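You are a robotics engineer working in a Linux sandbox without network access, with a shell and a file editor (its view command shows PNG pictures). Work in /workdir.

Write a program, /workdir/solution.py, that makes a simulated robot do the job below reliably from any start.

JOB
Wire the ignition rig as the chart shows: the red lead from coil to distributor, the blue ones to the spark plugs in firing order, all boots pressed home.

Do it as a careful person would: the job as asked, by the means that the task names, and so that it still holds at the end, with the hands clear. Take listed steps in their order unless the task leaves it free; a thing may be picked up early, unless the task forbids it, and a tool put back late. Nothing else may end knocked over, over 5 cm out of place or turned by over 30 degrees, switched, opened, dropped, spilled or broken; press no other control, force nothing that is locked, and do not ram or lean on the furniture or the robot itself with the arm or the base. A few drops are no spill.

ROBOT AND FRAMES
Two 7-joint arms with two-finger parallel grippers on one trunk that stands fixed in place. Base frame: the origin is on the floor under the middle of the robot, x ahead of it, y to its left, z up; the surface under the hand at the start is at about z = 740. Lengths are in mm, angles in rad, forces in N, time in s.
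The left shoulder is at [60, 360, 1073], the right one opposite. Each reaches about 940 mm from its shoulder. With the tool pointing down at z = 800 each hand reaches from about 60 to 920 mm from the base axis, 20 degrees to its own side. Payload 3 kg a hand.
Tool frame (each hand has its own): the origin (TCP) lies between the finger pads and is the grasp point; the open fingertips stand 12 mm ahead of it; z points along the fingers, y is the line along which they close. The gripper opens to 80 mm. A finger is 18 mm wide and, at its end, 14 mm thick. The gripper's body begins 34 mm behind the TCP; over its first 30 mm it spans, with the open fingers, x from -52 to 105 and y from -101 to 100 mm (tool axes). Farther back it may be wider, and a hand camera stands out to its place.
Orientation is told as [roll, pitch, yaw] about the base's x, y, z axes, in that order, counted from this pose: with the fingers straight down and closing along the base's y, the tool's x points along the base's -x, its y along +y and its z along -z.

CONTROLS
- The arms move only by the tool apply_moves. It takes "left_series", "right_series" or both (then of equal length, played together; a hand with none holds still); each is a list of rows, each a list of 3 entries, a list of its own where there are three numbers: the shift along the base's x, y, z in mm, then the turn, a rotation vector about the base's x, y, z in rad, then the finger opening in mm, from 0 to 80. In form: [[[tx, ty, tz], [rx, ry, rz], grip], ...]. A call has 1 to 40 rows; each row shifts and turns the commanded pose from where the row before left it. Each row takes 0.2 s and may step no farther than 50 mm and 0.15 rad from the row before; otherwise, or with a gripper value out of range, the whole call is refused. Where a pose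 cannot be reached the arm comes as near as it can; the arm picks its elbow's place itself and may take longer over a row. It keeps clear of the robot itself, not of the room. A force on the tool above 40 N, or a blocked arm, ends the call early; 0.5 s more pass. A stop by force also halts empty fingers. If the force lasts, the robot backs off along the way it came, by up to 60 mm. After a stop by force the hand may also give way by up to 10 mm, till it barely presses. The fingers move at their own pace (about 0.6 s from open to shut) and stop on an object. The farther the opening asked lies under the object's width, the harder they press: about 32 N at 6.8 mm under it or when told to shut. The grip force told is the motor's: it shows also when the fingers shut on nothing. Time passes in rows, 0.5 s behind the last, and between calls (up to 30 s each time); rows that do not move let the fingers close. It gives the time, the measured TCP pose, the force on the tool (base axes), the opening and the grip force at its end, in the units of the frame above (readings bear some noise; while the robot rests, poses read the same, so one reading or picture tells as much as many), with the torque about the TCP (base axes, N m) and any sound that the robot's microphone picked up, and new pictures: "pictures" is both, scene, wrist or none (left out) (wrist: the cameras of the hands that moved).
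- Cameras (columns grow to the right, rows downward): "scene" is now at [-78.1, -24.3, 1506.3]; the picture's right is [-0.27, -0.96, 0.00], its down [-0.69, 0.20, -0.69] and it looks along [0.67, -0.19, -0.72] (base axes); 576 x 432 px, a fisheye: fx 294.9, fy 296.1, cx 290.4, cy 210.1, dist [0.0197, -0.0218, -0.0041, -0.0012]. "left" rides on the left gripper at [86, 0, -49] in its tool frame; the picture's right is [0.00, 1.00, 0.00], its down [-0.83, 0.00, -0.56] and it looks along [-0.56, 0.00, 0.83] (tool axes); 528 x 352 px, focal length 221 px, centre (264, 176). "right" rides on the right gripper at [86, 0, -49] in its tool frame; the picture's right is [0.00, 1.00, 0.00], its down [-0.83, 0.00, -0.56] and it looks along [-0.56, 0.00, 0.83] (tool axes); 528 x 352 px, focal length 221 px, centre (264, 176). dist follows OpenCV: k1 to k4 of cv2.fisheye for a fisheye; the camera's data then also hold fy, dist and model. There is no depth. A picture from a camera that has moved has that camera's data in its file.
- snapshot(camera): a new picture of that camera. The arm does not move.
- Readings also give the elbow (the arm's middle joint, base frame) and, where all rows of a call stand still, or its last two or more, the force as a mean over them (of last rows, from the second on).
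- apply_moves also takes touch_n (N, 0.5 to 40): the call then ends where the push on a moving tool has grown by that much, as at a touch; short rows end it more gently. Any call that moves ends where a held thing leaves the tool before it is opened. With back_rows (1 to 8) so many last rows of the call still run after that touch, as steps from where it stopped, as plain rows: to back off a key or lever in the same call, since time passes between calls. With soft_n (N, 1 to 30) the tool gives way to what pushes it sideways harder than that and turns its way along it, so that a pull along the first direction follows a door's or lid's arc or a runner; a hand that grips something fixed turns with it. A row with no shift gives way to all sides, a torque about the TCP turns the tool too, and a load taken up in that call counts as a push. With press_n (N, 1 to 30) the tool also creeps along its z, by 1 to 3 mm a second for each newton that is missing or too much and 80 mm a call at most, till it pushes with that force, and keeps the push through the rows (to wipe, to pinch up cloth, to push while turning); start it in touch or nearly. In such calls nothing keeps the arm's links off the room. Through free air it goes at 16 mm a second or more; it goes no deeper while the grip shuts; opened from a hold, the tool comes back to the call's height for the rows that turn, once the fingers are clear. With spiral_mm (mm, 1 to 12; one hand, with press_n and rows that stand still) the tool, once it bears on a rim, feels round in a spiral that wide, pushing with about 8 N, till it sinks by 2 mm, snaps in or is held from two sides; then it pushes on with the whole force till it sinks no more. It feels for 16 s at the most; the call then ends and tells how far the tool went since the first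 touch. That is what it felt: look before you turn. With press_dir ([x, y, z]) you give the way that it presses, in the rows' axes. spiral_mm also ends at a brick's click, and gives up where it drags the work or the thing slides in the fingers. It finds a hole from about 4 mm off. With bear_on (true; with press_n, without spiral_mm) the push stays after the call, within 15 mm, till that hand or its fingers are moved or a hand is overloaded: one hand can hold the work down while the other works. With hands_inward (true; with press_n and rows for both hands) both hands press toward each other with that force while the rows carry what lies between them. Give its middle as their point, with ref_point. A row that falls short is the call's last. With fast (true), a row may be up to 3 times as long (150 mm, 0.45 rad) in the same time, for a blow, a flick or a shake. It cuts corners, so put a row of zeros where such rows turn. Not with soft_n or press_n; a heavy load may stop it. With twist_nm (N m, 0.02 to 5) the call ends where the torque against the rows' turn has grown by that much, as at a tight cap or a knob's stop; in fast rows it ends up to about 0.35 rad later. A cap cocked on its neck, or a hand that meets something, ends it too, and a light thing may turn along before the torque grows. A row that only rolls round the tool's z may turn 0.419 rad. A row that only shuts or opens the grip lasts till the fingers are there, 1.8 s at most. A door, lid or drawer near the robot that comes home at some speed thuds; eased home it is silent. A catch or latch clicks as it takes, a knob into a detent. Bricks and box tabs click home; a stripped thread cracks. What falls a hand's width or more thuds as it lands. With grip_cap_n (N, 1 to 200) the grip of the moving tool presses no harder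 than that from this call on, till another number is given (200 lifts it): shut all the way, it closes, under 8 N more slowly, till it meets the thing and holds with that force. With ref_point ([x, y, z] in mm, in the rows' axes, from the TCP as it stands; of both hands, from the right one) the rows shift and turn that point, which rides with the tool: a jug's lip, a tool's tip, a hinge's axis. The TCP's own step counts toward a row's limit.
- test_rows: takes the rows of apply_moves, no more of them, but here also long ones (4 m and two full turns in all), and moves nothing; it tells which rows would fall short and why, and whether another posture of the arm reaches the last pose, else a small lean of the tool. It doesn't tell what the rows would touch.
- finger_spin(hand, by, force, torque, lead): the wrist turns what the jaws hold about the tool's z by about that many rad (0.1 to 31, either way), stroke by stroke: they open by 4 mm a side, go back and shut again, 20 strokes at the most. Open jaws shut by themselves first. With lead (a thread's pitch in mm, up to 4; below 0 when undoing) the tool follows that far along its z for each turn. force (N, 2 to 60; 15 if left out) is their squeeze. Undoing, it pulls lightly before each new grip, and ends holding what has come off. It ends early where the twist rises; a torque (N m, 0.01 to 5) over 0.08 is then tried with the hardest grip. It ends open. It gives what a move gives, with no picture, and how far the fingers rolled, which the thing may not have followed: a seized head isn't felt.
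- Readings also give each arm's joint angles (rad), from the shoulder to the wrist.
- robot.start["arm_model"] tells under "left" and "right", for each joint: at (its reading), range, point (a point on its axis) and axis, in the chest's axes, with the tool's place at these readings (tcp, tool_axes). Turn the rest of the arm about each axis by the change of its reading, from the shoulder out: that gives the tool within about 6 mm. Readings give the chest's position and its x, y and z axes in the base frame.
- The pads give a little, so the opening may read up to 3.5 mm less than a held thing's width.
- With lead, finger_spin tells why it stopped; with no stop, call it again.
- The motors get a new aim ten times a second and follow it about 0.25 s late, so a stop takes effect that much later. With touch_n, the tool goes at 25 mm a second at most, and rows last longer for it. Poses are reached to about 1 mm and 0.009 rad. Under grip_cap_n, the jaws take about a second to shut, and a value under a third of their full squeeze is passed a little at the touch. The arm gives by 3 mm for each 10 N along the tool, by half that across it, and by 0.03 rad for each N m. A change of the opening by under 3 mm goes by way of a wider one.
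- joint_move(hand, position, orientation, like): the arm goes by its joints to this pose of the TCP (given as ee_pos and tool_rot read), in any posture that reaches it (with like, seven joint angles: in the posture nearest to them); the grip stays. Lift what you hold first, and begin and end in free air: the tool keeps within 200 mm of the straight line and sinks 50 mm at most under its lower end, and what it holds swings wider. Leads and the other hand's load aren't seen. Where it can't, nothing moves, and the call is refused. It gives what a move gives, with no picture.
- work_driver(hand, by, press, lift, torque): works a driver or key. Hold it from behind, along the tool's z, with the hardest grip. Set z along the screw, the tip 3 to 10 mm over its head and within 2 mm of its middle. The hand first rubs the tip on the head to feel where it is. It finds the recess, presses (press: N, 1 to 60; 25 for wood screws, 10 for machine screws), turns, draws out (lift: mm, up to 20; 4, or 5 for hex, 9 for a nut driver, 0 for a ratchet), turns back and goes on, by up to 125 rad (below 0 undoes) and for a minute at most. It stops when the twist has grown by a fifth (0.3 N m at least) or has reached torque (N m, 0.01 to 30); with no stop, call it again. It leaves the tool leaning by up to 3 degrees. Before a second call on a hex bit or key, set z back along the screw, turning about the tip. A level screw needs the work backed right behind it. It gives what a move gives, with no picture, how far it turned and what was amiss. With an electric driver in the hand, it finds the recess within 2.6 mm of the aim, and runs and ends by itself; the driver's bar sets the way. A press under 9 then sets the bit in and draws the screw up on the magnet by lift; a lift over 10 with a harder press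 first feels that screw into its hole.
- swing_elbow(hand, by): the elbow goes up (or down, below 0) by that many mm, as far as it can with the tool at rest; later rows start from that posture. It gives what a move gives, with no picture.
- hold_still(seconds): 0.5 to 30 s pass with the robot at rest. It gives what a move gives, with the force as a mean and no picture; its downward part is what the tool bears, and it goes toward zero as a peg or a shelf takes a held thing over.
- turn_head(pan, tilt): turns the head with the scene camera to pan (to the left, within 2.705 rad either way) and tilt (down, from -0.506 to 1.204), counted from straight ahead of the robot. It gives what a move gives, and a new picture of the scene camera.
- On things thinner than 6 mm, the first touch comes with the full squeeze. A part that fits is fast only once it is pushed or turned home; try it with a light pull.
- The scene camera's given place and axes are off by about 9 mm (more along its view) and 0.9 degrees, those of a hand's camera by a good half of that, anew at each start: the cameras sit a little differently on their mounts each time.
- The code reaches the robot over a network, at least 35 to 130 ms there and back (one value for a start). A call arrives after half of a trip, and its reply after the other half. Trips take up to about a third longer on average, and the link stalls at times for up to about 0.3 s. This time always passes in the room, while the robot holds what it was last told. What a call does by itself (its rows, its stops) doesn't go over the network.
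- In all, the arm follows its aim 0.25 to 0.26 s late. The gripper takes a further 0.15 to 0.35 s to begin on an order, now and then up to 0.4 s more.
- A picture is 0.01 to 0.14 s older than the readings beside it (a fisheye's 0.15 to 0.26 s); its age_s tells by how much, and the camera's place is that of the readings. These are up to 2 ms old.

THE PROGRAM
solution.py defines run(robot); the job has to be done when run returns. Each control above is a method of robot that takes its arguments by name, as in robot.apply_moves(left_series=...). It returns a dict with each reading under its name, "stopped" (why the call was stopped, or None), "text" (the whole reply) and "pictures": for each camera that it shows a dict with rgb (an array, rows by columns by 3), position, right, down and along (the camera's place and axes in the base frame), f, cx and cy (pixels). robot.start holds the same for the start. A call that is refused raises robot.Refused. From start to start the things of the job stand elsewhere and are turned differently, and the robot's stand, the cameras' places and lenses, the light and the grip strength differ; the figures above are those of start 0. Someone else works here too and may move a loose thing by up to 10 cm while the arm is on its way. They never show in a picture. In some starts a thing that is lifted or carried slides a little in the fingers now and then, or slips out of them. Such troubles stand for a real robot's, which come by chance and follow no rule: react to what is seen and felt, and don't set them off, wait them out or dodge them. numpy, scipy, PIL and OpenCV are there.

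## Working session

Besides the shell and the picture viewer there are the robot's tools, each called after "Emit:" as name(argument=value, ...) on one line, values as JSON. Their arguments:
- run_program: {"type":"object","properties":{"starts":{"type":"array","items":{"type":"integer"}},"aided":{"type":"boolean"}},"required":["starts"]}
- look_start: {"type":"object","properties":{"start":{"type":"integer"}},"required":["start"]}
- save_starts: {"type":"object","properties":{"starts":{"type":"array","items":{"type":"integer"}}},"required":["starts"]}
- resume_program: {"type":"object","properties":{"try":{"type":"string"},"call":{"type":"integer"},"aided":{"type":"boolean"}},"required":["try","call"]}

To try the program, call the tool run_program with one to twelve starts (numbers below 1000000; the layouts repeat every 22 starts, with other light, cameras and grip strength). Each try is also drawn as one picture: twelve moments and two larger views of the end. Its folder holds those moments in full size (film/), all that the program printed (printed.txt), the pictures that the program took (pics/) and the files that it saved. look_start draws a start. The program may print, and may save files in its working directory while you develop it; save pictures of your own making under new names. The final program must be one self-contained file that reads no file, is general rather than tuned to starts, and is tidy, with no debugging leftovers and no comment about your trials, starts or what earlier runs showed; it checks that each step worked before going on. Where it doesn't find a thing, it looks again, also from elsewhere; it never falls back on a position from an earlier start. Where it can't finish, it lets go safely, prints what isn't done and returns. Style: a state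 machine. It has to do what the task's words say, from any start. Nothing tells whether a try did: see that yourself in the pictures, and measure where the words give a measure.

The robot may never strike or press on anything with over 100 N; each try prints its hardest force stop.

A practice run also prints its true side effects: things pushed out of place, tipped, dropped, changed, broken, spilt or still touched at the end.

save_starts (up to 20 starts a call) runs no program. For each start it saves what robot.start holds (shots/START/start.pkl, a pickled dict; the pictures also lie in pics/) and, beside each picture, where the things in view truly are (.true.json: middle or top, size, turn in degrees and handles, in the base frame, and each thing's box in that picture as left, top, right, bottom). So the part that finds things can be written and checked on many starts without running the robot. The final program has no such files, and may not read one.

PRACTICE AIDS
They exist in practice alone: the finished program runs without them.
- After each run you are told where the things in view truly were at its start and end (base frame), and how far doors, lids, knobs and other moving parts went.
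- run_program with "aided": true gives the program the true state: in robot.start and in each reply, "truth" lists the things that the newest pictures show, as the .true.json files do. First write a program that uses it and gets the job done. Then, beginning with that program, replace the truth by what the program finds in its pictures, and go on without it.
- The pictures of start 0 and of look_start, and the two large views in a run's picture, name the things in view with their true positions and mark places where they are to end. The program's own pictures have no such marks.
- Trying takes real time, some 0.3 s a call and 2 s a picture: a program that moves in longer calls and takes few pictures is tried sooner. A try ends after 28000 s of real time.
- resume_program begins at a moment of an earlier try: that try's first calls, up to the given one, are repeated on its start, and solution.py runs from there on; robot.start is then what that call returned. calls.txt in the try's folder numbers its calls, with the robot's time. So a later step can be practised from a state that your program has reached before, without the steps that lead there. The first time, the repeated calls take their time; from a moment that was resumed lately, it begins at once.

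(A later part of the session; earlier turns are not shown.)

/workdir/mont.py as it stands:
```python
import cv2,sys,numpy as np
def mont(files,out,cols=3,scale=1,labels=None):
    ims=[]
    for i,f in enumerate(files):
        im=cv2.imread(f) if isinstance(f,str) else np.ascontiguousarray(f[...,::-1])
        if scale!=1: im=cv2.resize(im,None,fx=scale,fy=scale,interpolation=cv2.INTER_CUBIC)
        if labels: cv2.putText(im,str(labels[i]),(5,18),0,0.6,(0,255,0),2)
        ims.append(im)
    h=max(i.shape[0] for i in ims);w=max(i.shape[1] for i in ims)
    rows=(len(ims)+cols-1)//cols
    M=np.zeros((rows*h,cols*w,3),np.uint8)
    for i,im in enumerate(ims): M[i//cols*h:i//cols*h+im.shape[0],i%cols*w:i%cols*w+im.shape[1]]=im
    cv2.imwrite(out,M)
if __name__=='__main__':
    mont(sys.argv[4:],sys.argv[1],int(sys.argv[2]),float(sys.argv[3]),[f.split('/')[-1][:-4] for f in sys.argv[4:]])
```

```bash
cd /workdir && cat src/40_view.py src/45_scene.py lib.py
```

```text
# ---------------------------------------------------------------- pictures

def blur(image, sigma):
    return cv2.GaussianBlur(image, (0, 0), sigma)


def sample(image, pixels):
    """The image's values at an array of (column, row); zero outside."""
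    flat = np.float32(pixels).reshape(-1, 2)
    padded = np.pad(flat, ((0, -len(flat) % 512), (0, 0))).reshape(-1, 512, 2)
    values = cv2.remap(image, padded, None, cv2.INTER_LINEAR).reshape(-1, *image.shape[2:])
    return values[:len(flat)].reshape(pixels.shape[:-1] + image.shape[2:])


class Camera:
    """A hand's camera: its lens, its place on the tool and the colour in which it sees the table."""

    def __init__(self, picture, tool):
        self.f, self.centre = picture["f"], np.array([picture["cx"], picture["cy"]]) - 0.5
        axes = np.column_stack([picture["right"], picture["down"], picture["along"]])
        self.mount = Pose(tool.local(picture["position"]), turn(rotvec(tool.R.T @ axes)))
        self.white = np.array([150.0, 138.0, 121.0])

    def aimed(self, eye, target, down):
        """The tool's pose for a picture from `eye`."""
        along = unit(target - eye)
        down = unit(across(down, along))
        R = np.column_stack([np.cross(down, along), down, along]) @ self.mount.R.T
        return Pose(eye - R @ self.mount.p, R)

    def balance(self, views, table_points):
        """Learns the table's colour from this camera's views of it."""
        colours = []
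        for view in views:
            if view.camera is self:
                pixels = view.pixels(table_points)
                colours.append(sample(np.float32(view.rgb), pixels)[sample(view.unhidden, pixels) == 1])
        self.white = np.median(np.vstack(colours), 0)


class View:
    """A picture of a hand's camera, with the pose and opening of that hand."""

    def __init__(self, camera, tool, width, rgb):
        self.camera, self.tool, self.width, self.rgb = camera, tool, width, np.asarray(rgb)

    @property
    def eye(self):
        return Pose(self.tool.world(self.camera.mount.p), self.tool.R @ self.camera.mount.R)

    def pixels(self, points):
        seen = self.eye.local(points)
        return self.camera.centre + self.camera.f * seen[..., :2] / np.maximum(seen[..., 2:], 1)

    def scale(self, point):
        """Pixels to the millimetre at a point."""
        return self.camera.f / self.eye.local(point)[2]

    @cached_property
    def unhidden(self):
        """Where the fingers do not cover the picture."""
        mask = np.ones(self.rgb.shape[:2], np.float32)
        for side in (1, -1):
            finger = [[x, side * (self.width / 2 + y), z] for x in (-11, 11)
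                      for y, z in ((-2, 13), (17, 13), (-2, -11), (42, -34), (12, -34))]
            cv2.fillConvexPoly(mask, cv2.convexHull(np.int32(self.pixels(self.tool.world(finger)))), 0)
        return mask

    @cached_property
    def maps(self):
        """How much each pixel looks like each of the job's colours, from 0 to 1."""
        rgb = blur(np.float32(self.rgb), 0.6) * np.float32(140 / self.camera.white) + 4
        warm, cool = np.log(rgb[..., 0] / rgb[..., 1]), np.log(rgb[..., 2] / rgb[..., 1])
        light = rgb.max(2)
        reach = int(45 * self.camera.f / max(self.eye.p[2] - TABLE, 100))
        around = cv2.morphologyEx(blur(rgb[..., 1], 1.5), cv2.MORPH_CLOSE, np.ones((reach, reach), np.uint8))
        neutral = ramp(np.maximum(np.abs(warm), np.abs(cool - 0.1)), 0.3, 0.17)
        return {"blue": ramp(cool, 0.17, 0.6),
                "red": ramp(warm + 3 * np.minimum(cool, 0), 0.2, 0.8),
                "orange": ramp(warm, 0.25, 0.45) * ramp(-cool - 0.45 * warm, 0.0, 0.14),
                "brown": ramp(warm, 0.3, 0.5) * ramp(-cool, 0.5, 0.4),
                "black": ramp(light / around + warm - cool, 0.58, 0.28) * neutral}


def spot_tower_tips(view, tips):
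    """Where a picture shows the brass tips that are expected at these points."""
    rgb = np.float32(view.rgb)
    brass = (rgb[..., 1] - rgb[..., 2]) / (blur(rgb[..., 1], 6) + 25)
    size = 2.2 * view.scale(tips[0])
    spots = blur(brass, size / 1.3) - blur(brass, size * 1.3)
    tried = view.pixels(tips) + grid(range(-25, 26), range(-25, 26))[:, None]
    pattern = tried[np.sort(sample(spots, tried), 1)[:, :3].sum(1).argmax()]
    fine = np.arange(-3, 3.01, 0.5)
    tried = pattern[:, None] + grid(fine, fine)
    values = sample(spots, tried)
    peak = values.max(1, keepdims=True)
    weights = np.maximum(values - 0.8 * peak, 1e-9)
    return (weights[..., None] * tried).sum(1) / weights.sum(1, keepdims=True)


def calibrate(views, frame):
    """Fits the cameras' mounts and the rig's frame to the tower tips; gives the frame and the misfit in pixels."""
    cameras = list({id(view.camera): view.camera for view in views}.values())
    mounts = [camera.mount for camera in cameras]
    tips = np.array([[*at, Rig.TOWER_HEIGHT] for at in Rig.TOWERS.values()])
    spread = np.r_[20, 20, 1, 0.2, ([5] * 3 + [0.01] * 3) * len(cameras)]

    def apply(x):
        x = x * spread
        for camera, mount, change in zip(cameras, mounts, x[4:].reshape(-1, 6)):
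            camera.mount = Pose(mount.p + change[:3], turn(change[3:]) @ mount.R)
        return Pose(frame.p + x[:3], turn(UP * x[3]) @ frame.R)

    def misfit(x):
        points = apply(x).world(tips)
        return np.array([view.pixels(points) for view in views]) - spotted

    x = np.zeros(len(spread))
    for _ in range(2):
        spotted = np.array([spot_tower_tips(view, apply(x).world(tips)) for view in views])
        x = least_squares(lambda x: np.r_[misfit(x).ravel(), 0.1 * x], x, loss="soft_l1", f_scale=0.3).x
    return apply(x), np.median(norm(misfit(x)))


# ---------------------------------------------------------------- finding boots and cables

def outline(mould, mouths, axes, eye, grown):
    """Points on the outlines, as seen from `eye`, of boots that are larger all round by `grown`."""
    mouths, axes = mouths[:, None], axes[:, None]
    sideways = unit(np.cross(axes, mouths - eye))
    outward = np.cross(sideways, axes) * -np.sign(np.sum(axes * (mouths - eye), -1, keepdims=True))
    back = np.linspace(2, mould.length - 2, 9)[:, None]
    radius = np.interp(back, [mould.length - 9, mould.length], [mould.radius, 4.9]) + grown
    angle = np.linspace(0.5, np.pi - 0.5, 6)[:, None]
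    rim = np.cos(angle) * sideways + np.sin(angle) * outward
    return np.concatenate([mouths - back * axes + radius * sideways, mouths - back * axes - radius * sideways,
                           mouths + grown * axes + (mould.radius + grown / 2) * rim,
                           mouths - (mould.length + grown) * axes - 4.9 * rim[:, 1:-1]], 1)


def climb(score, spread, rounds=10):
    """The change, of about this spread, that scores best; score(changes, progress) rates many at once."""
    random, best, spread = np.random.default_rng(0), np.zeros(len(spread)), np.diag(np.square(spread, dtype=float))
    for step in range(rounds):
        tried = random.multivariate_normal(best, spread, 200)
        elite = tried[np.argsort(score(tried, step / (rounds - 1)))[-25:]]
        best, spread = elite.mean(0), 0.2 * spread + 0.8 * (elite - best).T @ (elite - best) / len(elite)
    return best, float(score(best[None], 1)[0])


class Scene:
    """What several views show together."""

    STEP = 6.0
    BENDS = np.vstack([[0, 0]] + [size * level(a)[:2] for size, count in ((0.07, 6), (0.18, 8), (0.36, 8))
                                  for a in np.arange(count) * 2 * np.pi / count + size])

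    def __init__(self, views):
        self.views = views

    def support(self, colour, points):
        """The share of the views that show this colour at each point."""
        total, count = 0, 0
        for view in self.views:
            pixels = np.float32(view.pixels(points))
            seen = sample(view.unhidden, pixels)
            total, count = total + seen * sample(view.maps[colour], pixels), count + seen
        return total / np.maximum(count, min(len(self.views), 2))

    def contrast(self, mould, mouths, axes, blurred=0.0):
        """How sharply the views show the outlines of these boots, from 0 to 1."""
        total, count = 0, 1e-6
        for view in self.views:
            scale = max(view.scale(mouths[0]), 0.1)
            inner, outer = (view.pixels(outline(mould, mouths, axes, view.eye.p, way * max(1.5 / scale, 4 * blurred)))
                            for way in (-1, 1))
            image, seen = view.maps[mould.colour], scale * sample(view.unhidden, outer.mean(0))
            total, count = total + (sample(image, inner) - sample(image, outer)) @ seen, count + seen.sum()
        return total / count

    def fit(self, guess, spread=3.0):
        """The boot that fits the views best near a guess, and how well."""
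        mould = guess.mould

        def changed(x):
            axes = unit(guess.axis + across(x[:, 3:], guess.axis))
            return guess.middle + x[:, :3] + axes * mould.length / 2, axes

        def score(x, progress):
            mouths, axes = changed(x)
            lowest = mouths[:, 2] - np.maximum(axes[:, 2], 0) * (mould.length - 9) - mould.radius
            unlikely = np.interp(lowest - TABLE, (-20, 0, 10), (0.6, 0, 0.04)) + 0.15 * np.abs(axes[:, 2])
            return self.contrast(mould, mouths, axes, 1 - progress) - unlikely

        x, quality = climb(score, [spread] * 3 + [0.15] * 3, 12)
        mouths, axes = changed(x[None])
        return Boot(mould, mouths[0], axes[0]), quality

    def cable_at(self, boot):
        """The colour of a boot's cable, and how clearly it shows."""
        around = across(grid(*[(-2, 0, 2)] * 3), boot.axis)
        points = boot.behind_mouth(boot.mould.length + np.array([5, 9, 13]))[:, None] + around
        return max(((colour, self.support(colour, points).max(1).mean()) for colour in ("blue", "red")),
                   key=lambda option: option[1])

    def distributor(self):
        """The place on the table under the brown cap, and how clearly it shows."""
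        xs, ys = np.arange(400, 950, 3), np.arange(-550, 350, 3)
        cells = grid(xs, ys, [TABLE + 85])
        brown = self.support("brown", cells).reshape(len(xs), len(ys))
        radius = 3 * np.hypot(*np.mgrid[-22:23, -22:23])
        disc, ring = radius < 38, (radius > 52) & (radius < 66)
        scores = cv2.filter2D(brown, -1, disc / disc.sum() - ring / ring.sum())
        return cells[scores.argmax()] - 85 * UP, scores.max()

    def loose_boots(self, rig, seated):
        """All boots that lie on the table, each with the colour of its cable."""
        cells = rig.frame.world(grid(range(-420, 130, 3), range(-560, 710, 3), (9, 20)))
        cells = cells[rig.tree.query(cells, distance_upper_bound=12)[0] > 11]
        axes = np.array([level(a) for a in np.arange(24) * np.pi / 12])
        found = []
        for mould in (ORANGE, BLACK):
            middles = cells[self.support(mould.colour, cells) > 0.6]
            half = mould.length / 2

            def along(colour, offsets):
                points = middles[:, None, None] + np.array(offsets)[:, None] * axes[:, None]
                return self.support(colour, points).mean(2)

            if not len(middles):
                continue
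            cable = np.maximum(*(along(colour, [-half - 6, -half - 12]) for colour in ("blue", "red")))
            scores = along(mould.colour, np.linspace(4 - half, half - 4, 5)) ** 2 * np.minimum(cable, 0.4 + cable / 5)
            while scores.max() > 0.15:
                i, j = np.unravel_index(scores.argmax(), scores.shape)
                boot, quality = self.fit(Boot(mould, middles[i] + half * axes[j], axes[j]))
                scores[norm(middles - middles[i]) < 12] = 0
                colour, clear = self.cable_at(boot)
                known = seated + [other for other, _ in found]
                if quality > 0.25 and clear > 0.3 and all(norm(boot.middle - other.middle) > 13 for other in known):
                    found.append((boot, colour))
                    scores[cdist(middles[:, :2], boot.balls()[:, :2]).min(1) < 12] = 0
        return found

    def pair_up(self, colour, boots, far_boots, floor, doubt):
        """The leads that join these boots, each with its cost; doubt(boot, far_boot) adds to a pair's cost."""
        if not boots or not far_boots:
            return []
        halves = {boot: self.trace(colour, boot, LEAD_LENGTH / 2, floor) for boot in {*boots, *far_boots}}
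        joins = [[join(halves[a], halves[b]) for b in far_boots] for a in boots]
        costs = np.array([[min(cost, 60) + doubt(a, b) for b, (cost, _) in zip(far_boots, row)]
                          for a, row in zip(boots, joins)])
        return [(Lead(colour, boots[i], far_boots[j], self.centred(colour, joins[i][j][1])), costs[i, j])
                for i, j in zip(*linear_sum_assignment(costs))]

    def centred(self, colour, path):
        """A traced path, moved into the middle of its cable."""
        ways = unit(np.gradient(path, axis=0))
        sideways = unit(np.cross(ways, [0.01, 0.02, 1]))
        offsets = grid(range(-4, 5), range(-10, 11)) @ np.stack([sideways, np.cross(ways, sideways)], 1)
        weights = self.support(colour, path[:, None] + offsets)[..., None] ** 6 + 1e-4
        return path + gaussian_filter1d((weights * offsets).sum(1) / weights.sum(1), 1, axis=0)

    def follow(self, colour, boot, floor):
        """The lead that begins at a boot, with its far boot put where the cable ends."""
        paths, costs = self.trace(colour, boot, LEAD_LENGTH - BLACK.length, floor)
        path = paths[costs.argmin()]
        axis = unit(path[-1] - path[-4])
        return Lead(colour, boot, Boot(BLACK, path[-1] + BLACK.length * axis, axis), path)

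    def trace(self, colour, boot, length, floor):
        """Ways that a boot's cable may take, to this length from the mouth: their points and what each costs."""
        points, ways, costs = boot.tail[None], -boot.axis[None], np.zeros(1)
        paths = points[:, None]
        for _ in range(round((length - boot.mould.length) / self.STEP)):
            first = unit(np.cross(ways, [0.01, 0.02, 1]))
            ways = unit(ways[:, None] + self.BENDS @ np.stack([first, np.cross(ways, first)], 1))
            points = points[:, None] + self.STEP * ways
            sunk = np.maximum(floor(points) + CABLE_RADIUS - 1 - points[..., 2], 0)
            costs = costs[:, None] + 2 * (1 - self.support(colour, points)) ** 2 + 4 * (self.BENDS ** 2).sum(1) + 0.3 * sunk
            points, ways, costs = points.reshape(-1, 3), ways.reshape(-1, 3), costs.ravel()
            keep = np.argsort(costs)
            keep = keep[costs[keep] < costs.min() + 12]
            keep = keep[first_in_cells(points[keep] + 10 * ways[keep], 2.5)]
            keep = np.union1d(keep[:150], keep[first_in_cells(points[keep] + 10 * ways[keep], 6)[:250]])
            points, ways, costs = points[keep], ways[keep], costs[keep]
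            paths = np.concatenate([paths[keep // len(self.BENDS)], points[:, None]], 1)
        return paths, costs - costs.min()


def first_in_cells(points, size):
    """The index of the first point in each cube of this size, in order."""
    return np.sort(np.unique(np.round(points / size) @ [1, 1e3, 1e6], return_index=True)[1])


def join(half, other):
    """The cost and the points of the best cable made of two traced halves."""
    (a, a_costs), (b, b_costs) = half, other
    a_ways, b_ways = unit(a[:, -1] - a[:, -2])[:, None], unit(b[:, -2] - b[:, -1])
    apart = b[:, -1] - a[:, -1, None]
    aside = norm(across(apart, unit(a_ways + b_ways)))
    costs = a_costs[:, None] + b_costs + (norm(apart) / 12) ** 2 + (aside / 4) ** 2 + 4 * norm(a_ways - b_ways) ** 2
    i, j = np.unravel_index(costs.argmin(), costs.shape)
    return costs[i, j], np.vstack([a[i, :-1], (a[i, -1] + b[j, -1]) / 2, b[j, -2::-1]])
import glob,pickle,time,sys
exec(''.join(open(f).read() for f in sorted(glob.glob('/workdir/src/*.py'))))
from mont import mont
np.set_printoptions(precision=2,suppress=True,linewidth=200)
def tool_of(r,h): return Pose(np.array(r[h+'_ee_pos'],float),Rotation.from_euler('xyz',r[h+'_tool_rot']).as_matrix()@Arm.FLIP)
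def load(run):
    d=pickle.load(open(glob.glob('/workdir/runs/%s*/data.pkl'%run)[0],'rb'));s=d['start']
    d['cams']={h:Camera(s['pictures'][h],tool_of(s,h)) for h in SIDE}
    d['V']=[]
    for tag,h,p,R,w,rgb in d['views']:
        v=View(d['cams'][h],Pose(p,R),w,rgb);v.tag=tag;v.hand=h;d['V'].append(v)
    return d
def crop(im,c,r,s):
    M=np.array([[s,0,(r-c[0])*s],[0,s,(r-c[1])*s]],float)
    return cv2.warpAffine(im,M,(int(2*r*s),int(2*r*s)),flags=cv2.INTER_CUBIC)
def prep(run):
    d=load(run);inv=lambda v:(np.abs(v.pixels(d['cap']+[0,0,118])-[264,125])<[230,105]).all()
    F,m=calibrate([v for v in d['V'] if v.tag in('cal','find','post','survey') and inv(v)],Pose(d['cap'],np.eye(3)))
    d['rig']=Rig(F);print(F.p,m)
    for h,c in d['cams'].items():
        P=F.world(grid(range(-330,-60,10),range(-400,500,10),[0]))
        c.white=np.median(np.vstack([sample(np.float32(v.rgb),v.pixels(P))[sample(v.unhidden,v.pixels(P))==1] for v in d['V'][:28] if v.hand==h]),0)
    return d
def cmp(b,T,C):
    t=min((t for t in T if 'boot' in t['name']),key=lambda t:norm(np.array(t['centre'])-b.middle))
    y=np.degrees(np.arctan2(b.axis[1],b.axis[0]))
    return '%s %s err %s yaw %.0f err %.1f tilt %.0f/%d'%(b.mould.colour[:3],(b.middle-C).round(),(b.middle-t['centre']).round(1),y,(y-t['yaw'])%180-90,np.degrees(np.arcsin(b.axis[2])),90-t['tilt'])
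COL=[(255,255,0),(0,255,0),(255,0,255),(0,255,255),(255,255,255),(255,128,0)]
def draw(v,paths,s=1.5):
    im=cv2.resize(v.rgb,None,fx=s,fy=s)
    for p,c in zip(paths,COL*3): cv2.polylines(im,[np.int32(((v.pixels(p)+.5)*s-.5)*16)],False,c,1,cv2.LINE_AA,4)
    return im
def plan_view(paths,C,s=1.0,y0=450,y1=-350):
    im=np.full((int(500*s),int((y0-y1)*s),3),30,np.uint8)
    for x in range(-400,100,100): im[int((80-x)*s)]=70;cv2.putText(im,str(x),(0,int((80-x)*s)),0,.35,(200,200,200))
    for y in range((y1//100+1)*100,y0,100): im[:,int((y0-y)*s)]=70;cv2.putText(im,str(y),(int((y0-y)*s),10),0,.35,(200,200,200))
    for p,c in zip(paths,COL*3):
        p=p-C;q=np.int32(np.column_stack([y0-p[:,1],80-p[:,0]])*s);cv2.polylines(im,[q],False,c,1,cv2.LINE_AA)
        for k in range(5,len(p),11): cv2.putText(im,'%d'%p[k,2],tuple(q[k].tolist()),0,.35,c)
    return im
class FakeRobot:
    class Refused(Exception): pass
    def __init__(s,start): s.start=start
def fakejob(start,rig):
    J=Job(FakeRobot(start));J.rig=rig;J.wiring.update({"plug 1": "near left", "plug 3": "far left", "plug 4": "far right", "plug 2": "near right"});r=J.link.readings=dict(start)
    for h,a in J.arms.items():
        P=a.joints.pose(a.REST);r[h+'_joint angles']=a.REST;r[h+'_ee_pos']=P.p;r[h+'_tool_rot']=Rotation.from_matrix(P.R@a.FLIP).as_euler('xyz')
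    return J
def tell(J):
    e=J.errand;rel=lambda p:(p-J.rig.frame.p).round()
    print(e.kind,e.post.name if e.post else '',e.hand,e.hold.lean,e.hold.back,round(e.cost,1),rel(e.hold.pose.p),rel(e.legs[-1][-1].p))
def log(run):
    d=pickle.load(open(sorted(glob.glob('/workdir/runs/%s/log.pkl'%run))[-1],'rb'));s=d['start']
    if 'arm_model' not in s or 'left' not in s['pictures']: s=d['start']=pickle.load(open('/workdir/shots/0/start.pkl','rb'))
    C={h:Camera(s['pictures'][h],tool_of(s,h)) for h in SIDE}
    for h,c in C.items(): c.mount=Pose(*d['cams'][h][:2]);c.white=d['cams'][h][2]
    d['V']=[];d['rig']=Rig(Pose(*d['frame']));d['C']=d['frame'][0]
    for tag,h,p,R,w,png,T in d['views']:
        v=View(C[h],Pose(p,R),w,cv2.imdecode(png,1));v.tag=tag;v.hand=h;v.T=T;d['V'].append(v)
    M={'black':BLACK,'orange':ORANGE}
    d['L']={e[1]:[Lead(c,*[Boot(M[b[0]],*b[1:]) for b in B],p) for c,p,B in e[2]] for e in d['ev'] if e[0]=='leads'}
    d['S']={e[4]:e for e in d['ev'] if e[0]=='state'}
    d['tag']=lambda t:[v for v in d['V'] if v.tag==t]
    return d
def job_at(d,k):
    J=fakejob(d['start'],d['rig']);J.scene=Scene(d['tag']('survey%d'%k));_,_,J.seated,J.last_seen,J.errands=d['S'][k];J.leads=d['L'].get(k,[]);return J
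def full(l): return np.vstack([l.boot.mouth,l.path,l.far_boot.mouth])
import os
if os.path.exists('/workdir/v/a.png'): os.remove('/workdir/v/a.png')
def moved(leads,by):
    mb=lambda b:Boot(b.mould,b.mouth+by,b.axis,b.post)
    return [Lead(l.colour,mb(l.boot),mb(l.far_boot),l.path+by) for l in leads]
CAPS=[(607,-109),(607,-59),(657,-209),(657,-9),(707,-159),(707,-9),(757,-209),(757,-109)]
```

```bash
cd /workdir && cat runs/020_start4/log.txt; echo ------; cat runs/020_start2/log.txt
```

```text
rig [ 756.9 -110.1  739.8] -0.05
  S0 #51 t104 views 9 cpu 4 r -83,-240,9@26--112,-181,9@25L | b 30,405,8@-32-2,345,9@-30R | b -127,-21,8@5--116,-86,9@3R | b -115,122,8@10--98,58,9@8R | b -176,214,8@-21--194,149,9@-22R
E1 aside  left lean 0.35 back 0 cost 0.0 from [-127, -21, 16] to [-59, 630, 18] cpu 1
    gripped w 15.8 true-held [-0.2 -0.2  0.2] tilt 90 vs 89
    hang [[-66, -70, -327], [-57, -58, -330], [-49, -45, -334], [-107, -89, -333], [-106, -88, -333]]
    carried w 15.8 true-held [-0.7  0.4  0.4] tilt 93 vs 90
  S1 #107 t177 views 9 cpu 4 r -84,-240,9@27--112,-180,9@27L | b -59,630,8@19--32,518,9@-3R | b -115,122,8@10--98,57,9@9R | b -176,213,8@-21--194,149,9@-22R | b 30,405,10@-29-1,345,9@-29R
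E2 aside  left lean 0.35 back 0 cost 0.0 from [-176, 213, 16] to [-130, 350, 18] cpu 1
    gripped w 15.8 true-held [ 0.  -0.6  0.4] tilt 90 vs 89
    hang [[-8, -53, -277], [-23, -65, -275], [-44, -82, -278], [-104, -29, -349], [-55, -88, -317]]
    carried w 15.7 true-held [ 0.2 -0.2  0.6] tilt 92 vs 90
  S2 #162 t247 views 9 cpu 3 r -84,-240,9@26--113,-181,9@27L | b -115,122,8@10--98,58,9@9R | b -130,349,8@2--140,235,9@-21R | b -59,630,8@20--33,518,9@-2R | b 30,405,8@-31-2,345,9@-28R
E3 aside  left lean 0.35 back 0 cost 0.0 from [-130, 349, 16] to [-130, 350, 18] cpu 1
    gripped w 16.0 true-held [-0.2 -0.4  0.2] tilt 90 vs 89
    hang [[-68, -84, -304], [-66, -82, -301], [-66, -81, -301], [-83, -76, -323], [-83, -76, -323]]
    carried w 16.0 true-held [ 0.3 -0.2  0.2] tilt 89 vs 90
  S3 #216 t317 views 9 cpu 3 r -84,-240,9@25--112,-181,9@27L | b -115,122,8@10--98,57,9@10R | b -59,630,8@19--32,518,9@-0R | b -128,349,8@0--144,239,9@-21R | b 30,405,8@-30-2,345,9@-31R
E4 aside  left lean 0.35 back 0 cost 0.0 from [-128, 349, 16] to [-130, 350, 18] cpu 1
    gripped w 16.2 true-held [-0.  -0.3  0.1] tilt 90 vs 90
    hang [[-68, -80, -323], [-59, -77, -314], [-54, -75, -307], [-78, -74, -321], [-79, -74, -321]]
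    carried w 16.2 true-held [-0.9  0.2 -0.1] tilt 93 vs 90
  S4 #270 t387 views 9 cpu 4 r -84,-240,9@25--112,-181,9@26L | b -59,630,8@20--32,518,9@1R | b -115,122,8@10--98,57,9@10R | b -128,351,8@3--132,237,9@-18R | b 30,406,8@-31-1,345,9@-31R
E5 aside  left lean 0.35 back 0 cost 0.0 from [-128, 351, 16] to [-130, 350, 18] cpu 1
    gripped w 16.0 true-held [-0.6 -0.1 -0.2] tilt 90 vs 90
    hang [[-55, -111, -290], [-55, -110, -289], [-56, -108, -290], [-83, -82, -321], [-83, -82, -321]]
    carried w 16.0 true-held [-0.3  0.4 -0.1] tilt 90 vs 90
  S5 #324 t455 views 9 cpu 3 r -85,-240,9@25--112,-181,9@26L | b -59,630,8@19--32,518,9@-3R | b -115,122,8@9--97,57,9@8R | b -129,350,8@2--137,238,9@-19R | b 30,405,8@-31-2,344,9@-30R
E6 aside  left lean 0.35 back 0 cost 0.0 from [-129, 350, 16] to [-130, 350, 18] cpu 1
    gripped w 16.1 true-held [-0.4 -0.  -0.1] tilt 90 vs 90
    hang [[-66, -83, -320], [-57, -80, -312], [-48, -77, -305], [-76, -74, -320], [-76, -74, -321]]
    carried w 15.8 true-held [-0.1  0.1 -0.3] tilt 93 vs 90
  S6 #378 t522 views 9 cpu 3 r -84,-240,9@26--112,-181,9@26L | b -115,122,8@10--98,58,9@9R | b -59,630,8@19--32,518,9@-3R | b -129,351,8@-1--141,238,9@-21R | b 30,405,8@-30-1,345,9@-29R
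E7 aside  left lean 0.35 back 0 cost 0.0 from [-129, 351, 16] to [-130, 350, 18] cpu 1
    gripped w 15.6 true-held [ 0.1  0.6 -0. ] tilt 90 vs 90
    hang [[-14, -113, -284], [-16, -103, -280], [-25, -91, -282], [-69, -103, -314], [-62, -98, -311]]
    carried w 15.6 true-held [-0.3 -0.1 -0.4] tilt 90 vs 90
  S7 #433 t591 views 9 cpu 4 r -84,-240,9@26--112,-181,9@26L | b -115,122,8@10--98,58,9@8R | b -59,629,8@20--32,517,9@-1R | b -129,349,8@-1--143,247,9@-19R | b 30,406,8@-31-1,345,9@-29R
E8 aside  left lean 0.35 back 0 cost 0.0 from [-129, 349, 16] to [-130, 350, 18] cpu 1
    gripped w 15.9 true-held [-0.5 -0.2 -0.2] tilt 90 vs 90
    hang [[-36, -120, -294], [-29, -117, -284], [-25, -112, -279], [-133, -56, -345], [-134, -63, -342]]
    carried w 15.9 true-held [-0.6  0.4  0.3] tilt 90 vs 90
  S8 #488 t663 views 9 cpu 4 r -85,-240,9@26--113,-181,9@26L | b -59,630,8@19--32,518,9@-2R | b -115,122,8@10--98,57,9@9R | b -129,351,8@4--127,246,9@-14R | b 30,405,8@-29-1,345,9@-29R
E9 seat coil right lean 0.35 back 0 cost 0.0 from [-115, -182, 17] to [-73, -120, 53] cpu 0
    gripped w 17.9 true-held [0.3 0.6 0.1] tilt 90 vs 90
    hang [[-138, -37, -352], [-131, -29, -354], [-120, -26, -354], [-78, -108, -315], [-81, -103, -317]]
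    carried w 17.8 true-held [-0.1  0.2  0.2] tilt 94 vs 90
     #542 apply_moves heard=snap stopped=
  S9 #548 t750 views 9 cpu 3 r coil--170,-270,9@-59 | b -129,350,8@4--127,246,9@-15R | b -58,630,8@19--32,518,9@-3R | b -115,122,8@10--98,57,9@9R | b 30,405,8@-31-2,345,9@-31R
E10 seat centre right lean 0.72 back 0 cost 0.0 from [-171, -269, 17] to [0, -7, 149] cpu 0
    gripped w 17.9 true-held [-0.7 -0.  -0.6] tilt 90 vs 90
    carried w 17.9 true-held [ 0.  -0.5 -0.6] tilt 1 vs 0
     #592 apply_moves heard=snap stopped=
  S10 #597 t822 views 9 cpu 3 b -58,630,8@19--32,518,9@-1R | b -115,122,8@9--97,58,9@8R | b -128,350,8@5--127,246,9@-13R | b 30,405,8@-31-1,344,9@-29R
E11 seat plug 2 left lean 0.35 back 0 cost 0.0 from [-115, 122, 16] to [-90, 229, 53] cpu 0
    gripped w 16.0 true-held [-0.2  0.1 -0. ] tilt 90 vs 90
    hang [[-89, -100, -307], [-99, -110, -307], [-111, -119, -308], [-83, -35, -341], [-79, -39, -338]]
    carried w 16.0 true-held [-0.7 -0.3  0.3] tilt 90 vs 90
     #650 apply_moves heard=snap stopped=
  S11 #655 t901 views 9 cpu 3 b plug 2--192,65,9@-64 | b -58,630,8@20--32,518,9@-0R | b -129,351,8@3--127,245,9@-12R | b 30,405,8@-29-2,344,9@-28R
E12 seat plug 4 left lean 0.35 back 0 cost 0.0 from [-129, 351, 16] to [-90, 137, 53] cpu 0
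    gripped w 16.3 true-held [ 0.2 -0.1  0.1] tilt 90 vs 90
    hang [[-94, -36, -337], [-94, -38, -337], [-94, -40, -337], [-93, -65, -331], [-93, -65, -331]]
    carried w 16.2 true-held [-0.2 -0.2 -0.7] tilt 93 vs 90
     #708 apply_moves heard=snap stopped=
  S12 #713 t979 views 9 cpu 3 b -59,630,8@20--32,518,9@-3R | b plug 2--191,64,9@-68 | b plug 4--208,-25,9@-69 | b 30,405,10@-30-1,345,9@-32R
E13 seat plug 3 left lean 0.35 back 0 cost 0.0 from [30, 405, 17] to [-90, 183, 52] cpu 0
    gripped w 16.0 true-held [0.1 0.2 0.3] tilt 90 vs 89
     #751 joint_move heard=thud stopped=None
     #752 joint_move heard=None stopped=stopped (left hand): the held thing left the tool; the commanded pose 
     #752 force left [-7.6, 8.4, -5.9] [28, 436, 233]
carry: stopped (left hand): the held thing left the tool; the commanded pose is now the measured one
  S13 #755 t1039 views 9 cpu 3 b -59,629,8@19--32,518,9@-2R | b plug 2--190,63,9@-68 | b plug 4--208,-25,9@-72 | b 51,445,8@-20-1,344,9@-34R
E14 seat plug 3 left lean 0.55 back 0 cost 0.5 from [51, 445, 16] to [-90, 183, 53] cpu 0
    gripped w 16.0 true-held [0.4 0.4 0.3] tilt 90 vs 90
    hang [[-92, -91, -321], [-93, -90, -322], [-92, -90, -322], [-92, -78, -327], [-92, -78, -327]]
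    carried w 16.0 true-held [ 0.  -0.  -0.2] tilt 90 vs 90
     #811 apply_moves heard=snap stopped=
  S14 #816 t1123 views 9 cpu 3 b -59,630,8@19--32,518,9@-3R | b plug 2--191,64,9@-67 | b plug 3--247,33,9@-73 | b plug 4--206,-28,9@-73
E15 seat plug 1 left lean 0.35 back 0 cost 0.0 from [-59, 630, 16] to [-90, 275, 53] cpu 1
    gripped w 16.3 true-held [ 0.1 -0.4 -0.1] tilt 90 vs 90
    hang [[-66, -132, -302], [-67, -129, -302], [-68, -127, -303], [-86, -82, -331], [-86, -82, -332]]
    carried w 16.1 true-held [ 0.3  0.  -1.1] tilt 93 vs 90
     #870 apply_moves heard=snap stopped=
  S15 #875 t1195 views 6 cpu 2 b plug 1--274,97,15@-82 | b plug 2--190,63,9@-67 | b plug 3--248,32,9@-74 | b plug 4--205,-29,9@-76
E16 seat near left left lean 0.72 back 0 cost 1.8 from [-274, 99, 22] to [-22, 30, 149] cpu 0
    gripped w 17.4 true-held [-1.8 -0.   2.7] tilt 86 vs 90
    carried w 17.4 true-held [-1.7  0.1  2.6] tilt 4 vs 0
     #920 apply_moves heard=snap stopped=
     #923 joint_move heard=None stopped=stopped (left hand): the force on the tool passed its limit at 45 N (t
     #923 force left [8.6, -2.0, -17.0] [-2, 57, 217]
release: stopped (left hand): the force on the tool passed its limit at 45 N (the readings are from after the stop); the commanded pose is now the measured one
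     #924 joint_move heard=None stopped=stopped (left hand): the force on the tool passed its limit at 40 N (t
recover: stopped (left hand): the force on the tool passed its limit at 40 N (the readings are from after the stop); the commanded pose is now the measured one
  S16 #927 t1270 views 6 cpu 2 b plug 2--190,63,9@-67 | b plug 3--246,32,9@-76 | b plug 4--204,-29,9@-76
E17 seat far left left lean 0.72 back 0 cost 6.2 from [-247, 34, 17] to [21, 30, 149] cpu 1
     #958 force left [-2.8, 2.4, 10.4] [-246, 34, 21]
     #959 force left [0.2, 1.8, 9.9] [-245, 34, 21]
    gripped w 17.7 true-held [ 0.8  0.4 -0.5] tilt 91 vs 90
    carried w 17.4 true-held [ 0.2 -0.4 -0.3] tilt 3 vs 0
     #969 apply_moves heard=snap stopped=
  S17 #974 t1343 views 6 cpu 2 b plug 2--190,63,9@-68 | b plug 4--203,-28,9@-75
E18 draw by cable  left lean 0.35 back 130 cost 6.3 from [-247, 96, 15] to [-276, 126, 23] cpu 0
  S18 #1016 t1403 views 6 cpu 2 b plug 2--190,63,9@-67 | b plug 4--267,-5,9@-89
E19 seat far right right lean 0.72 back 0 cost 0.0 from [-267, -3, 17] to [22, -30, 149] cpu 0
    gripped w 18.0 true-held [ 0.4  0.  -0.9] tilt 90 vs 90
    carried w 18.0 true-held [0.6 0.5 0.1] tilt 1 vs 0
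     #1054 apply_moves heard=snap stopped=
  S19 #1059 t1466 views 6 cpu 2 b plug 2--190,63,9@-66
Not done: plug 2 to the near right tower
sim 1466 real 1518 cpu 86 setbacks 3 errands 19
------
rig [606.9 -59.6 739.7] 0.09
  S0 #50 t98 views 9 cpu 4 r -47,-186,9@19--27,-249,9@15R | b -154,347,9@-37--188,291,9@-36R | b -89,227,8@1--83,161,9@-2R | b -153,104,8@0--148,38,9@-0R | b -92,-24,8@-1--89,-89,9@-3R
E1 aside  left lean 0.72 back 0 cost 0.5 from [-92, -24, 16] to [-21, 630, 18] cpu 1
    gripped w 16.2 true-held [-0.3  0.1 -0.2] tilt 90 vs 90
    hang [[-69, 23, -324], [-143, -54, -325], [-185, -134, -313], [-93, -45, -328], [-123, -94, -325]]
    carried w 16.2 true-held [-0.4  0.5 -0.1] tilt 90 vs 90
  S1 #104 t179 views 9 cpu 3 r -47,-185,9@18--27,-248,9@17R | b -21,629,8@16--8,520,9@-0R | b -89,227,8@1--83,160,9@-2R | b -154,347,8@-37--188,291,9@-38R | b -153,104,8@1--147,38,9@-2R
E2 aside  left lean 0.35 back 0 cost 0.0 from [-153, 104, 16] to [-61, 480, 18] cpu 1
    gripped w 16.3 true-held [-0.4  0.2  0.4] tilt 90 vs 88
    hang [[-9, -1, -294], [-82, -43, -294], [-177, -115, -310], [-57, -61, -310], [-85, -93, -306]]
    carried w 16.1 true-held [-0.5 -0.3  0.2] tilt 88 vs 90
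  S2 #156 t251 views 9 cpu 3 r -47,-186,9@20--27,-248,9@17R | b -154,347,8@-35--188,291,9@-36R | b -89,226,8@1--83,160,9@0R | b -21,629,14@18--7,520,9@-3R | b -61,479,8@18--37,392,9@10R
E3 aside  left lean 0.35 back 0 cost 0.0 from [-61, 479, 16] to [-61, 480, 18] cpu 1
    gripped w 16.4 true-held [-0.2  0.1  0.1] tilt 90 vs 89
    hang [[-86, -90, -324], [-52, -90, -308], [-54, -87, -306], [-89, -79, -324], [-90, -80, -324]]
    carried w 16.4 true-held [-0.3 -0.1 -0.3] tilt 89 vs 90
  S3 #207 t324 views 9 cpu 3 r -48,-186,9@17--27,-248,9@17R | b -90,227,8@0--83,161,9@-1R | b -21,629,8@17--7,521,9@-3R | b -154,347,8@-35--188,291,9@-37R | b -60,480,8@17--37,371,9@-1R
E4 aside  left lean 0.35 back 0 cost 0.0 from [-60, 480, 16] to [-61, 480, 18] cpu 1
    gripped w 16.3 true-held [-0.3 -0.1 -1.1] tilt 91 vs 90
    hang [[-47, -67, -298], [-113, -50, -330], [-154, -53, -346], [-117, -76, -334], [-115, -76, -334]]
    carried w 16.3 true-held [-0.  -0.2 -0.2] tilt 90 vs 90
  S4 #258 t391 views 9 cpu 4 r -47,-185,9@19--27,-248,10@14R | b -155,348,8@-36--188,291,9@-39R | b -60,479,8@17--36,369,9@-2R | b -89,227,8@0--83,161,9@-2R | b -21,629,14@17--7,520,10@-2R
E5 aside  left lean 0.35 back 0 cost 0.0 from [-60, 479, 16] to [-61, 480, 18] cpu 1
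    gripped w 16.3 true-held [ 0.3 -0.4 -0.9] tilt 90 vs 88
    hang [[-148, -63, -345], [-144, -65, -342], [-139, -67, -340], [-109, -80, -329], [-108, -81, -329]]
    carried w 16.0 true-held [ 0.2 -0.1 -0.9] tilt 88 vs 90
  S5 #309 t463 views 9 cpu 3 r -48,-186,9@20--27,-248,9@17R | b -90,227,8@1--83,161,9@-0R | b -154,347,8@-36--188,291,9@-38R | b -21,629,8@16--7,520,9@-2R | b -62,481,8@17--37,364,9@-4R
E6 aside  left lean 0.35 back 0 cost 0.0 from [-62, 481, 16] to [-61, 480, 18] cpu 1
    gripped w 16.4 true-held [-0.1 -0.1 -0.2] tilt 90 vs 89
    hang [[-91, -51, -318], [-149, -47, -347], [-161, -62, -345], [-81, -82, -320], [-83, -82, -321]]
    carried w 16.2 true-held [ 0.   0.5 -0.3] tilt 89 vs 90
  S6 #360 t529 views 9 cpu 3 r -47,-186,9@21--27,-249,9@18R | b -90,226,8@1--83,160,9@-1R | b -21,629,8@16--7,520,9@-4R | b -155,347,8@-34--188,290,9@-37R | b -59,480,8@19--33,370,9@2R
E7 aside  left lean 0.35 back 0 cost 0.0 from [-59, 480, 16] to [-61, 480, 18] cpu 1
    gripped w 16.0 true-held [-0.   0.3 -0.9] tilt 90 vs 89
    hang [[-40, -80, -291], [-92, -59, -316], [-139, -57, -340], [-91, -85, -325], [-92, -84, -325]]
    carried w 15.9 true-held [0.1 0.3 0.2] tilt 90 vs 90
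  S7 #411 t598 views 9 cpu 4 r -48,-186,9@19--27,-248,9@17R | b -21,629,8@16--8,520,9@-3R | b -90,227,8@0--83,161,9@-1R | b -155,348,8@-35--188,291,9@-38R | b -60,478,8@20--33,364,9@1R
E8 aside  left lean 0.35 back 0 cost 0.0 from [-60, 478, 16] to [-61, 480, 18] cpu 1
    gripped w 16.2 true-held [ 0.9 -0.1 -0.4] tilt 90 vs 88
    hang [[-41, -71, -291], [-111, -53, -324], [-161, -60, -343], [-83, -80, -319], [-85, -80, -320]]
    carried w 16.2 true-held [ 0.7  0.2 -0.5] tilt 88 vs 90
  S8 #462 t667 views 9 cpu 4 r -27,-248,9@15--48,-186,9@19L | b -20,629,8@16--7,520,9@-2R | b -155,348,8@-35--188,291,9@-37R | b -89,227,8@1--83,161,9@-1R | b -60,479,8@19--38,369,9@2R
E9 seat coil right lean 0.35 back 0 cost 0.0 from [-50, -187, 17] to [-73, -121, 53] cpu 0
    gripped w 18.3 true-held [ 0.  -0.3  0. ] tilt 90 vs 90
    hang [[-131, -69, -355], [-118, -36, -369], [-95, -21, -370], [-89, -106, -334], [-90, -102, -336]]
    carried w 18.3 true-held [ 0.  -0.3 -0.4] tilt 90 vs 90
     #512 apply_moves heard=snap stopped=
  S9 #517 t745 views 9 cpu 3 r coil--183,-278,9@-62 | b -90,227,8@1--82,161,9@-0R | b -20,629,8@16--7,520,9@-1R | b -155,348,8@-35--188,291,9@-38R | b -60,480,8@19--38,369,9@3R
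E10 seat centre right lean 0.72 back 0 cost 0.0 from [-184, -276, 17] to [0, -7, 149] cpu 0
    gripped w 18.3 true-held [-0.7  0.3 -0.6] tilt 90 vs 90
    carried w 18.3 true-held [ 0.3 -0.2  0. ] tilt 0 vs 0
     #558 apply_moves heard=snap stopped=
  S10 #562 t812 views 9 cpu 3 b -90,227,8@1--83,160,9@0R | b -20,629,8@18--8,520,9@-1R | b -155,348,8@-36--188,291,9@-37R | b -60,480,9@19--38,369,9@2R
E11 seat plug 2 left lean 0.35 back 0 cost 0.0 from [-90, 227, 16] to [-90, 228, 53] cpu 0
    gripped w 16.5 true-held [-0.2 -0.5  0.1] tilt 90 vs 89
    hang [[-112, -70, -305], [-112, 16, -363], [-95, 22, -362], [-95, -40, -337], [-95, -42, -336]]
    carried w 16.5 true-held [-0.2 -0.8  0.4] tilt 89 vs 90
     #614 apply_moves heard=snap stopped=
  S11 #619 t894 views 9 cpu 3 b plug 2--247,65,9@-81 | b -21,629,8@17--8,520,9@-3R | b -155,347,8@-36--187,290,9@-38R | b -61,479,8@19--38,369,9@2R
E12 seat plug 4 left lean 0.35 back 0 cost 0.0 from [-61, 479, 16] to [-90, 136, 53] cpu 1
    gripped w 16.2 true-held [ 0.4  0.4 -0.9] tilt 90 vs 89
    hang [[-72, -113, -297], [-89, -48, -334], [-112, -13, -355], [-115, -70, -335], [-118, -98, -327]]
    carried w 16.2 true-held [-0.3  0.  -0.3] tilt 90 vs 90
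     #670 apply_moves heard=snap stopped=
  S12 #675 t976 views 9 cpu 3 b -20,629,8@16--7,520,9@-1R | b plug 4--229,-26,9@-74 | b -154,348,8@-37--187,290,9@-38R | b plug 2--241,64,9@-77
E13 seat plug 3 left lean 0.35 back 0 cost 0.0 from [-20, 629, 16] to [-90, 182, 53] cpu 4
    gripped w 16.0 true-held [-0.   0.2  0.2] tilt 90 vs 89
    hang [[-73, -168, -239], [-94, -82, -291], [-114, 2, -360], [-99, -33, -339], [-99, -37, -338]]
    carried w 16.0 true-held [0.4 0.2 0.3] tilt 89 vs 90
     #727 apply_moves heard=snap stopped=
  S13 #732 t1061 views 9 cpu 4 b plug 3--256,31,9@-80 | b -154,347,8@-37--188,290,9@-36R | b plug 4--228,-25,9@-76 | b plug 2--238,64,9@-78
E14 aside  left lean 0.72 back 0 cost 0.5 from [-154, 347, 16] to [-61, 630, 18] cpu 6
    gripped w 16.1 true-held [-0.1  0.1 -0.1] tilt 90 vs 90
    hang [[-116, -79, -359], [-113, -79, -359], [-109, -79, -359], [-92, -79, -356], [-92, -79, -356]]
carry: the left arm finds no way to [546. 570. 758.]
     #780 apply_moves heard=thud stopped=None
  S14 #783 t1137 views 9 cpu 3 b -20,592,8@-11--17,541,9@-10R | b plug 3--255,31,9@-78 | b plug 2--236,65,9@-80 | b plug 4--228,-27,9@-77
E15 aside  left lean 0.72 back 0 cost 0.5 from [-20, 592, 16] to [-21, 630, 18] cpu 6
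    gripped w 16.4 true-held [-0.  -0.  -0.1] tilt 90 vs 90
carry: joint_move was refused: it found no way there; nothing moved
     #822 apply_moves heard=thud stopped=None
  S15 #825 t1206 views 9 cpu 3 b -34,590,9@-35--67,525,10@-38R | b plug 2--236,65,9@-80 | b plug 3--255,31,10@-77 | b plug 4--228,-27,9@-78
E16 aside  left lean 0.72 back 0 cost 0.5 from [-34, 590, 17] to [-21, 630, 18] cpu 7
    gripped w 16.4 true-held [-0.3  0.2 -0.3] tilt 90 vs 90
    hang [[-111, -54, -368], [-107, -58, -366], [-105, -60, -365], [-91, -74, -357], [-90, -75, -357]]
carry: the left arm finds no way to [586. 570. 758.]
     #873 apply_moves heard=thud stopped=None
  S16 #876 t1287 views 9 cpu 3 b plug 3--255,30,11@-77 | b plug 2--236,65,9@-78 | b 26,590,13@-11-27,533,9@-8R | b plug 4--227,-27,9@-77
E17 aside by cable  left lean 0.05 back 43 cost 2.3 from [-14, 599, 16] to [-60, 612, 18] cpu 4
    hang [[-20, 48, -287], [-36, 2, -297], [-63, -34, -310], [-52, -3, -305], [-51, -2, -305]]
     #922 force left [-0.4, 0.9, 6.0] [-59, 612, 20]
     #924 force left [-0.7, 0.9, 4.9] [-59, 612, 20]
  S17 #929 t1360 views 9 cpu 3 b plug 2--236,65,9@-80 | b plug 3--255,31,10@-76 | b -21,625,13@14--6,608,9@23R | b plug 4--228,-26,9@-77
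E18 aside by cable  left lean 0.05 back 55 cost 2.5 from [-72, 612, 15] to [-71, 607, 18] cpu 1
    hang [[11, -17, -307], [7, -14, -313], [4, -11, -316], [-13, 3, -325], [-14, 3, -325]]
  S18 #981 t1432 views 9 cpu 3 b plug 2--236,65,9@-77 | b plug 3--255,30,10@-77 | b -19,625,14@12-3,612,9@25R | b plug 4--228,-28,9@-77
E19 aside by cable  left lean 0.05 back 43 cost 2.3 from [-59, 616, 18] to [-60, 612, 18] cpu 1
    hang [[25, -30, -316], [17, -27, -318], [11, -23, -323], [-16, 2, -338], [-16, 3, -339]]
  S19 #1033 t1500 views 9 cpu 3 b plug 2--236,65,9@-80 | b plug 3--255,30,10@-76 | b -23,630,9@19--7,615,9@27R | b plug 4--228,-27,9@-78
Not done: plug 1 to the near left tower; plug 3 to the far left tower; plug 4 to the far right tower; plug 2 to the near right tower
sim 1500 real 1532 cpu 116 setbacks 3 errands 19
```

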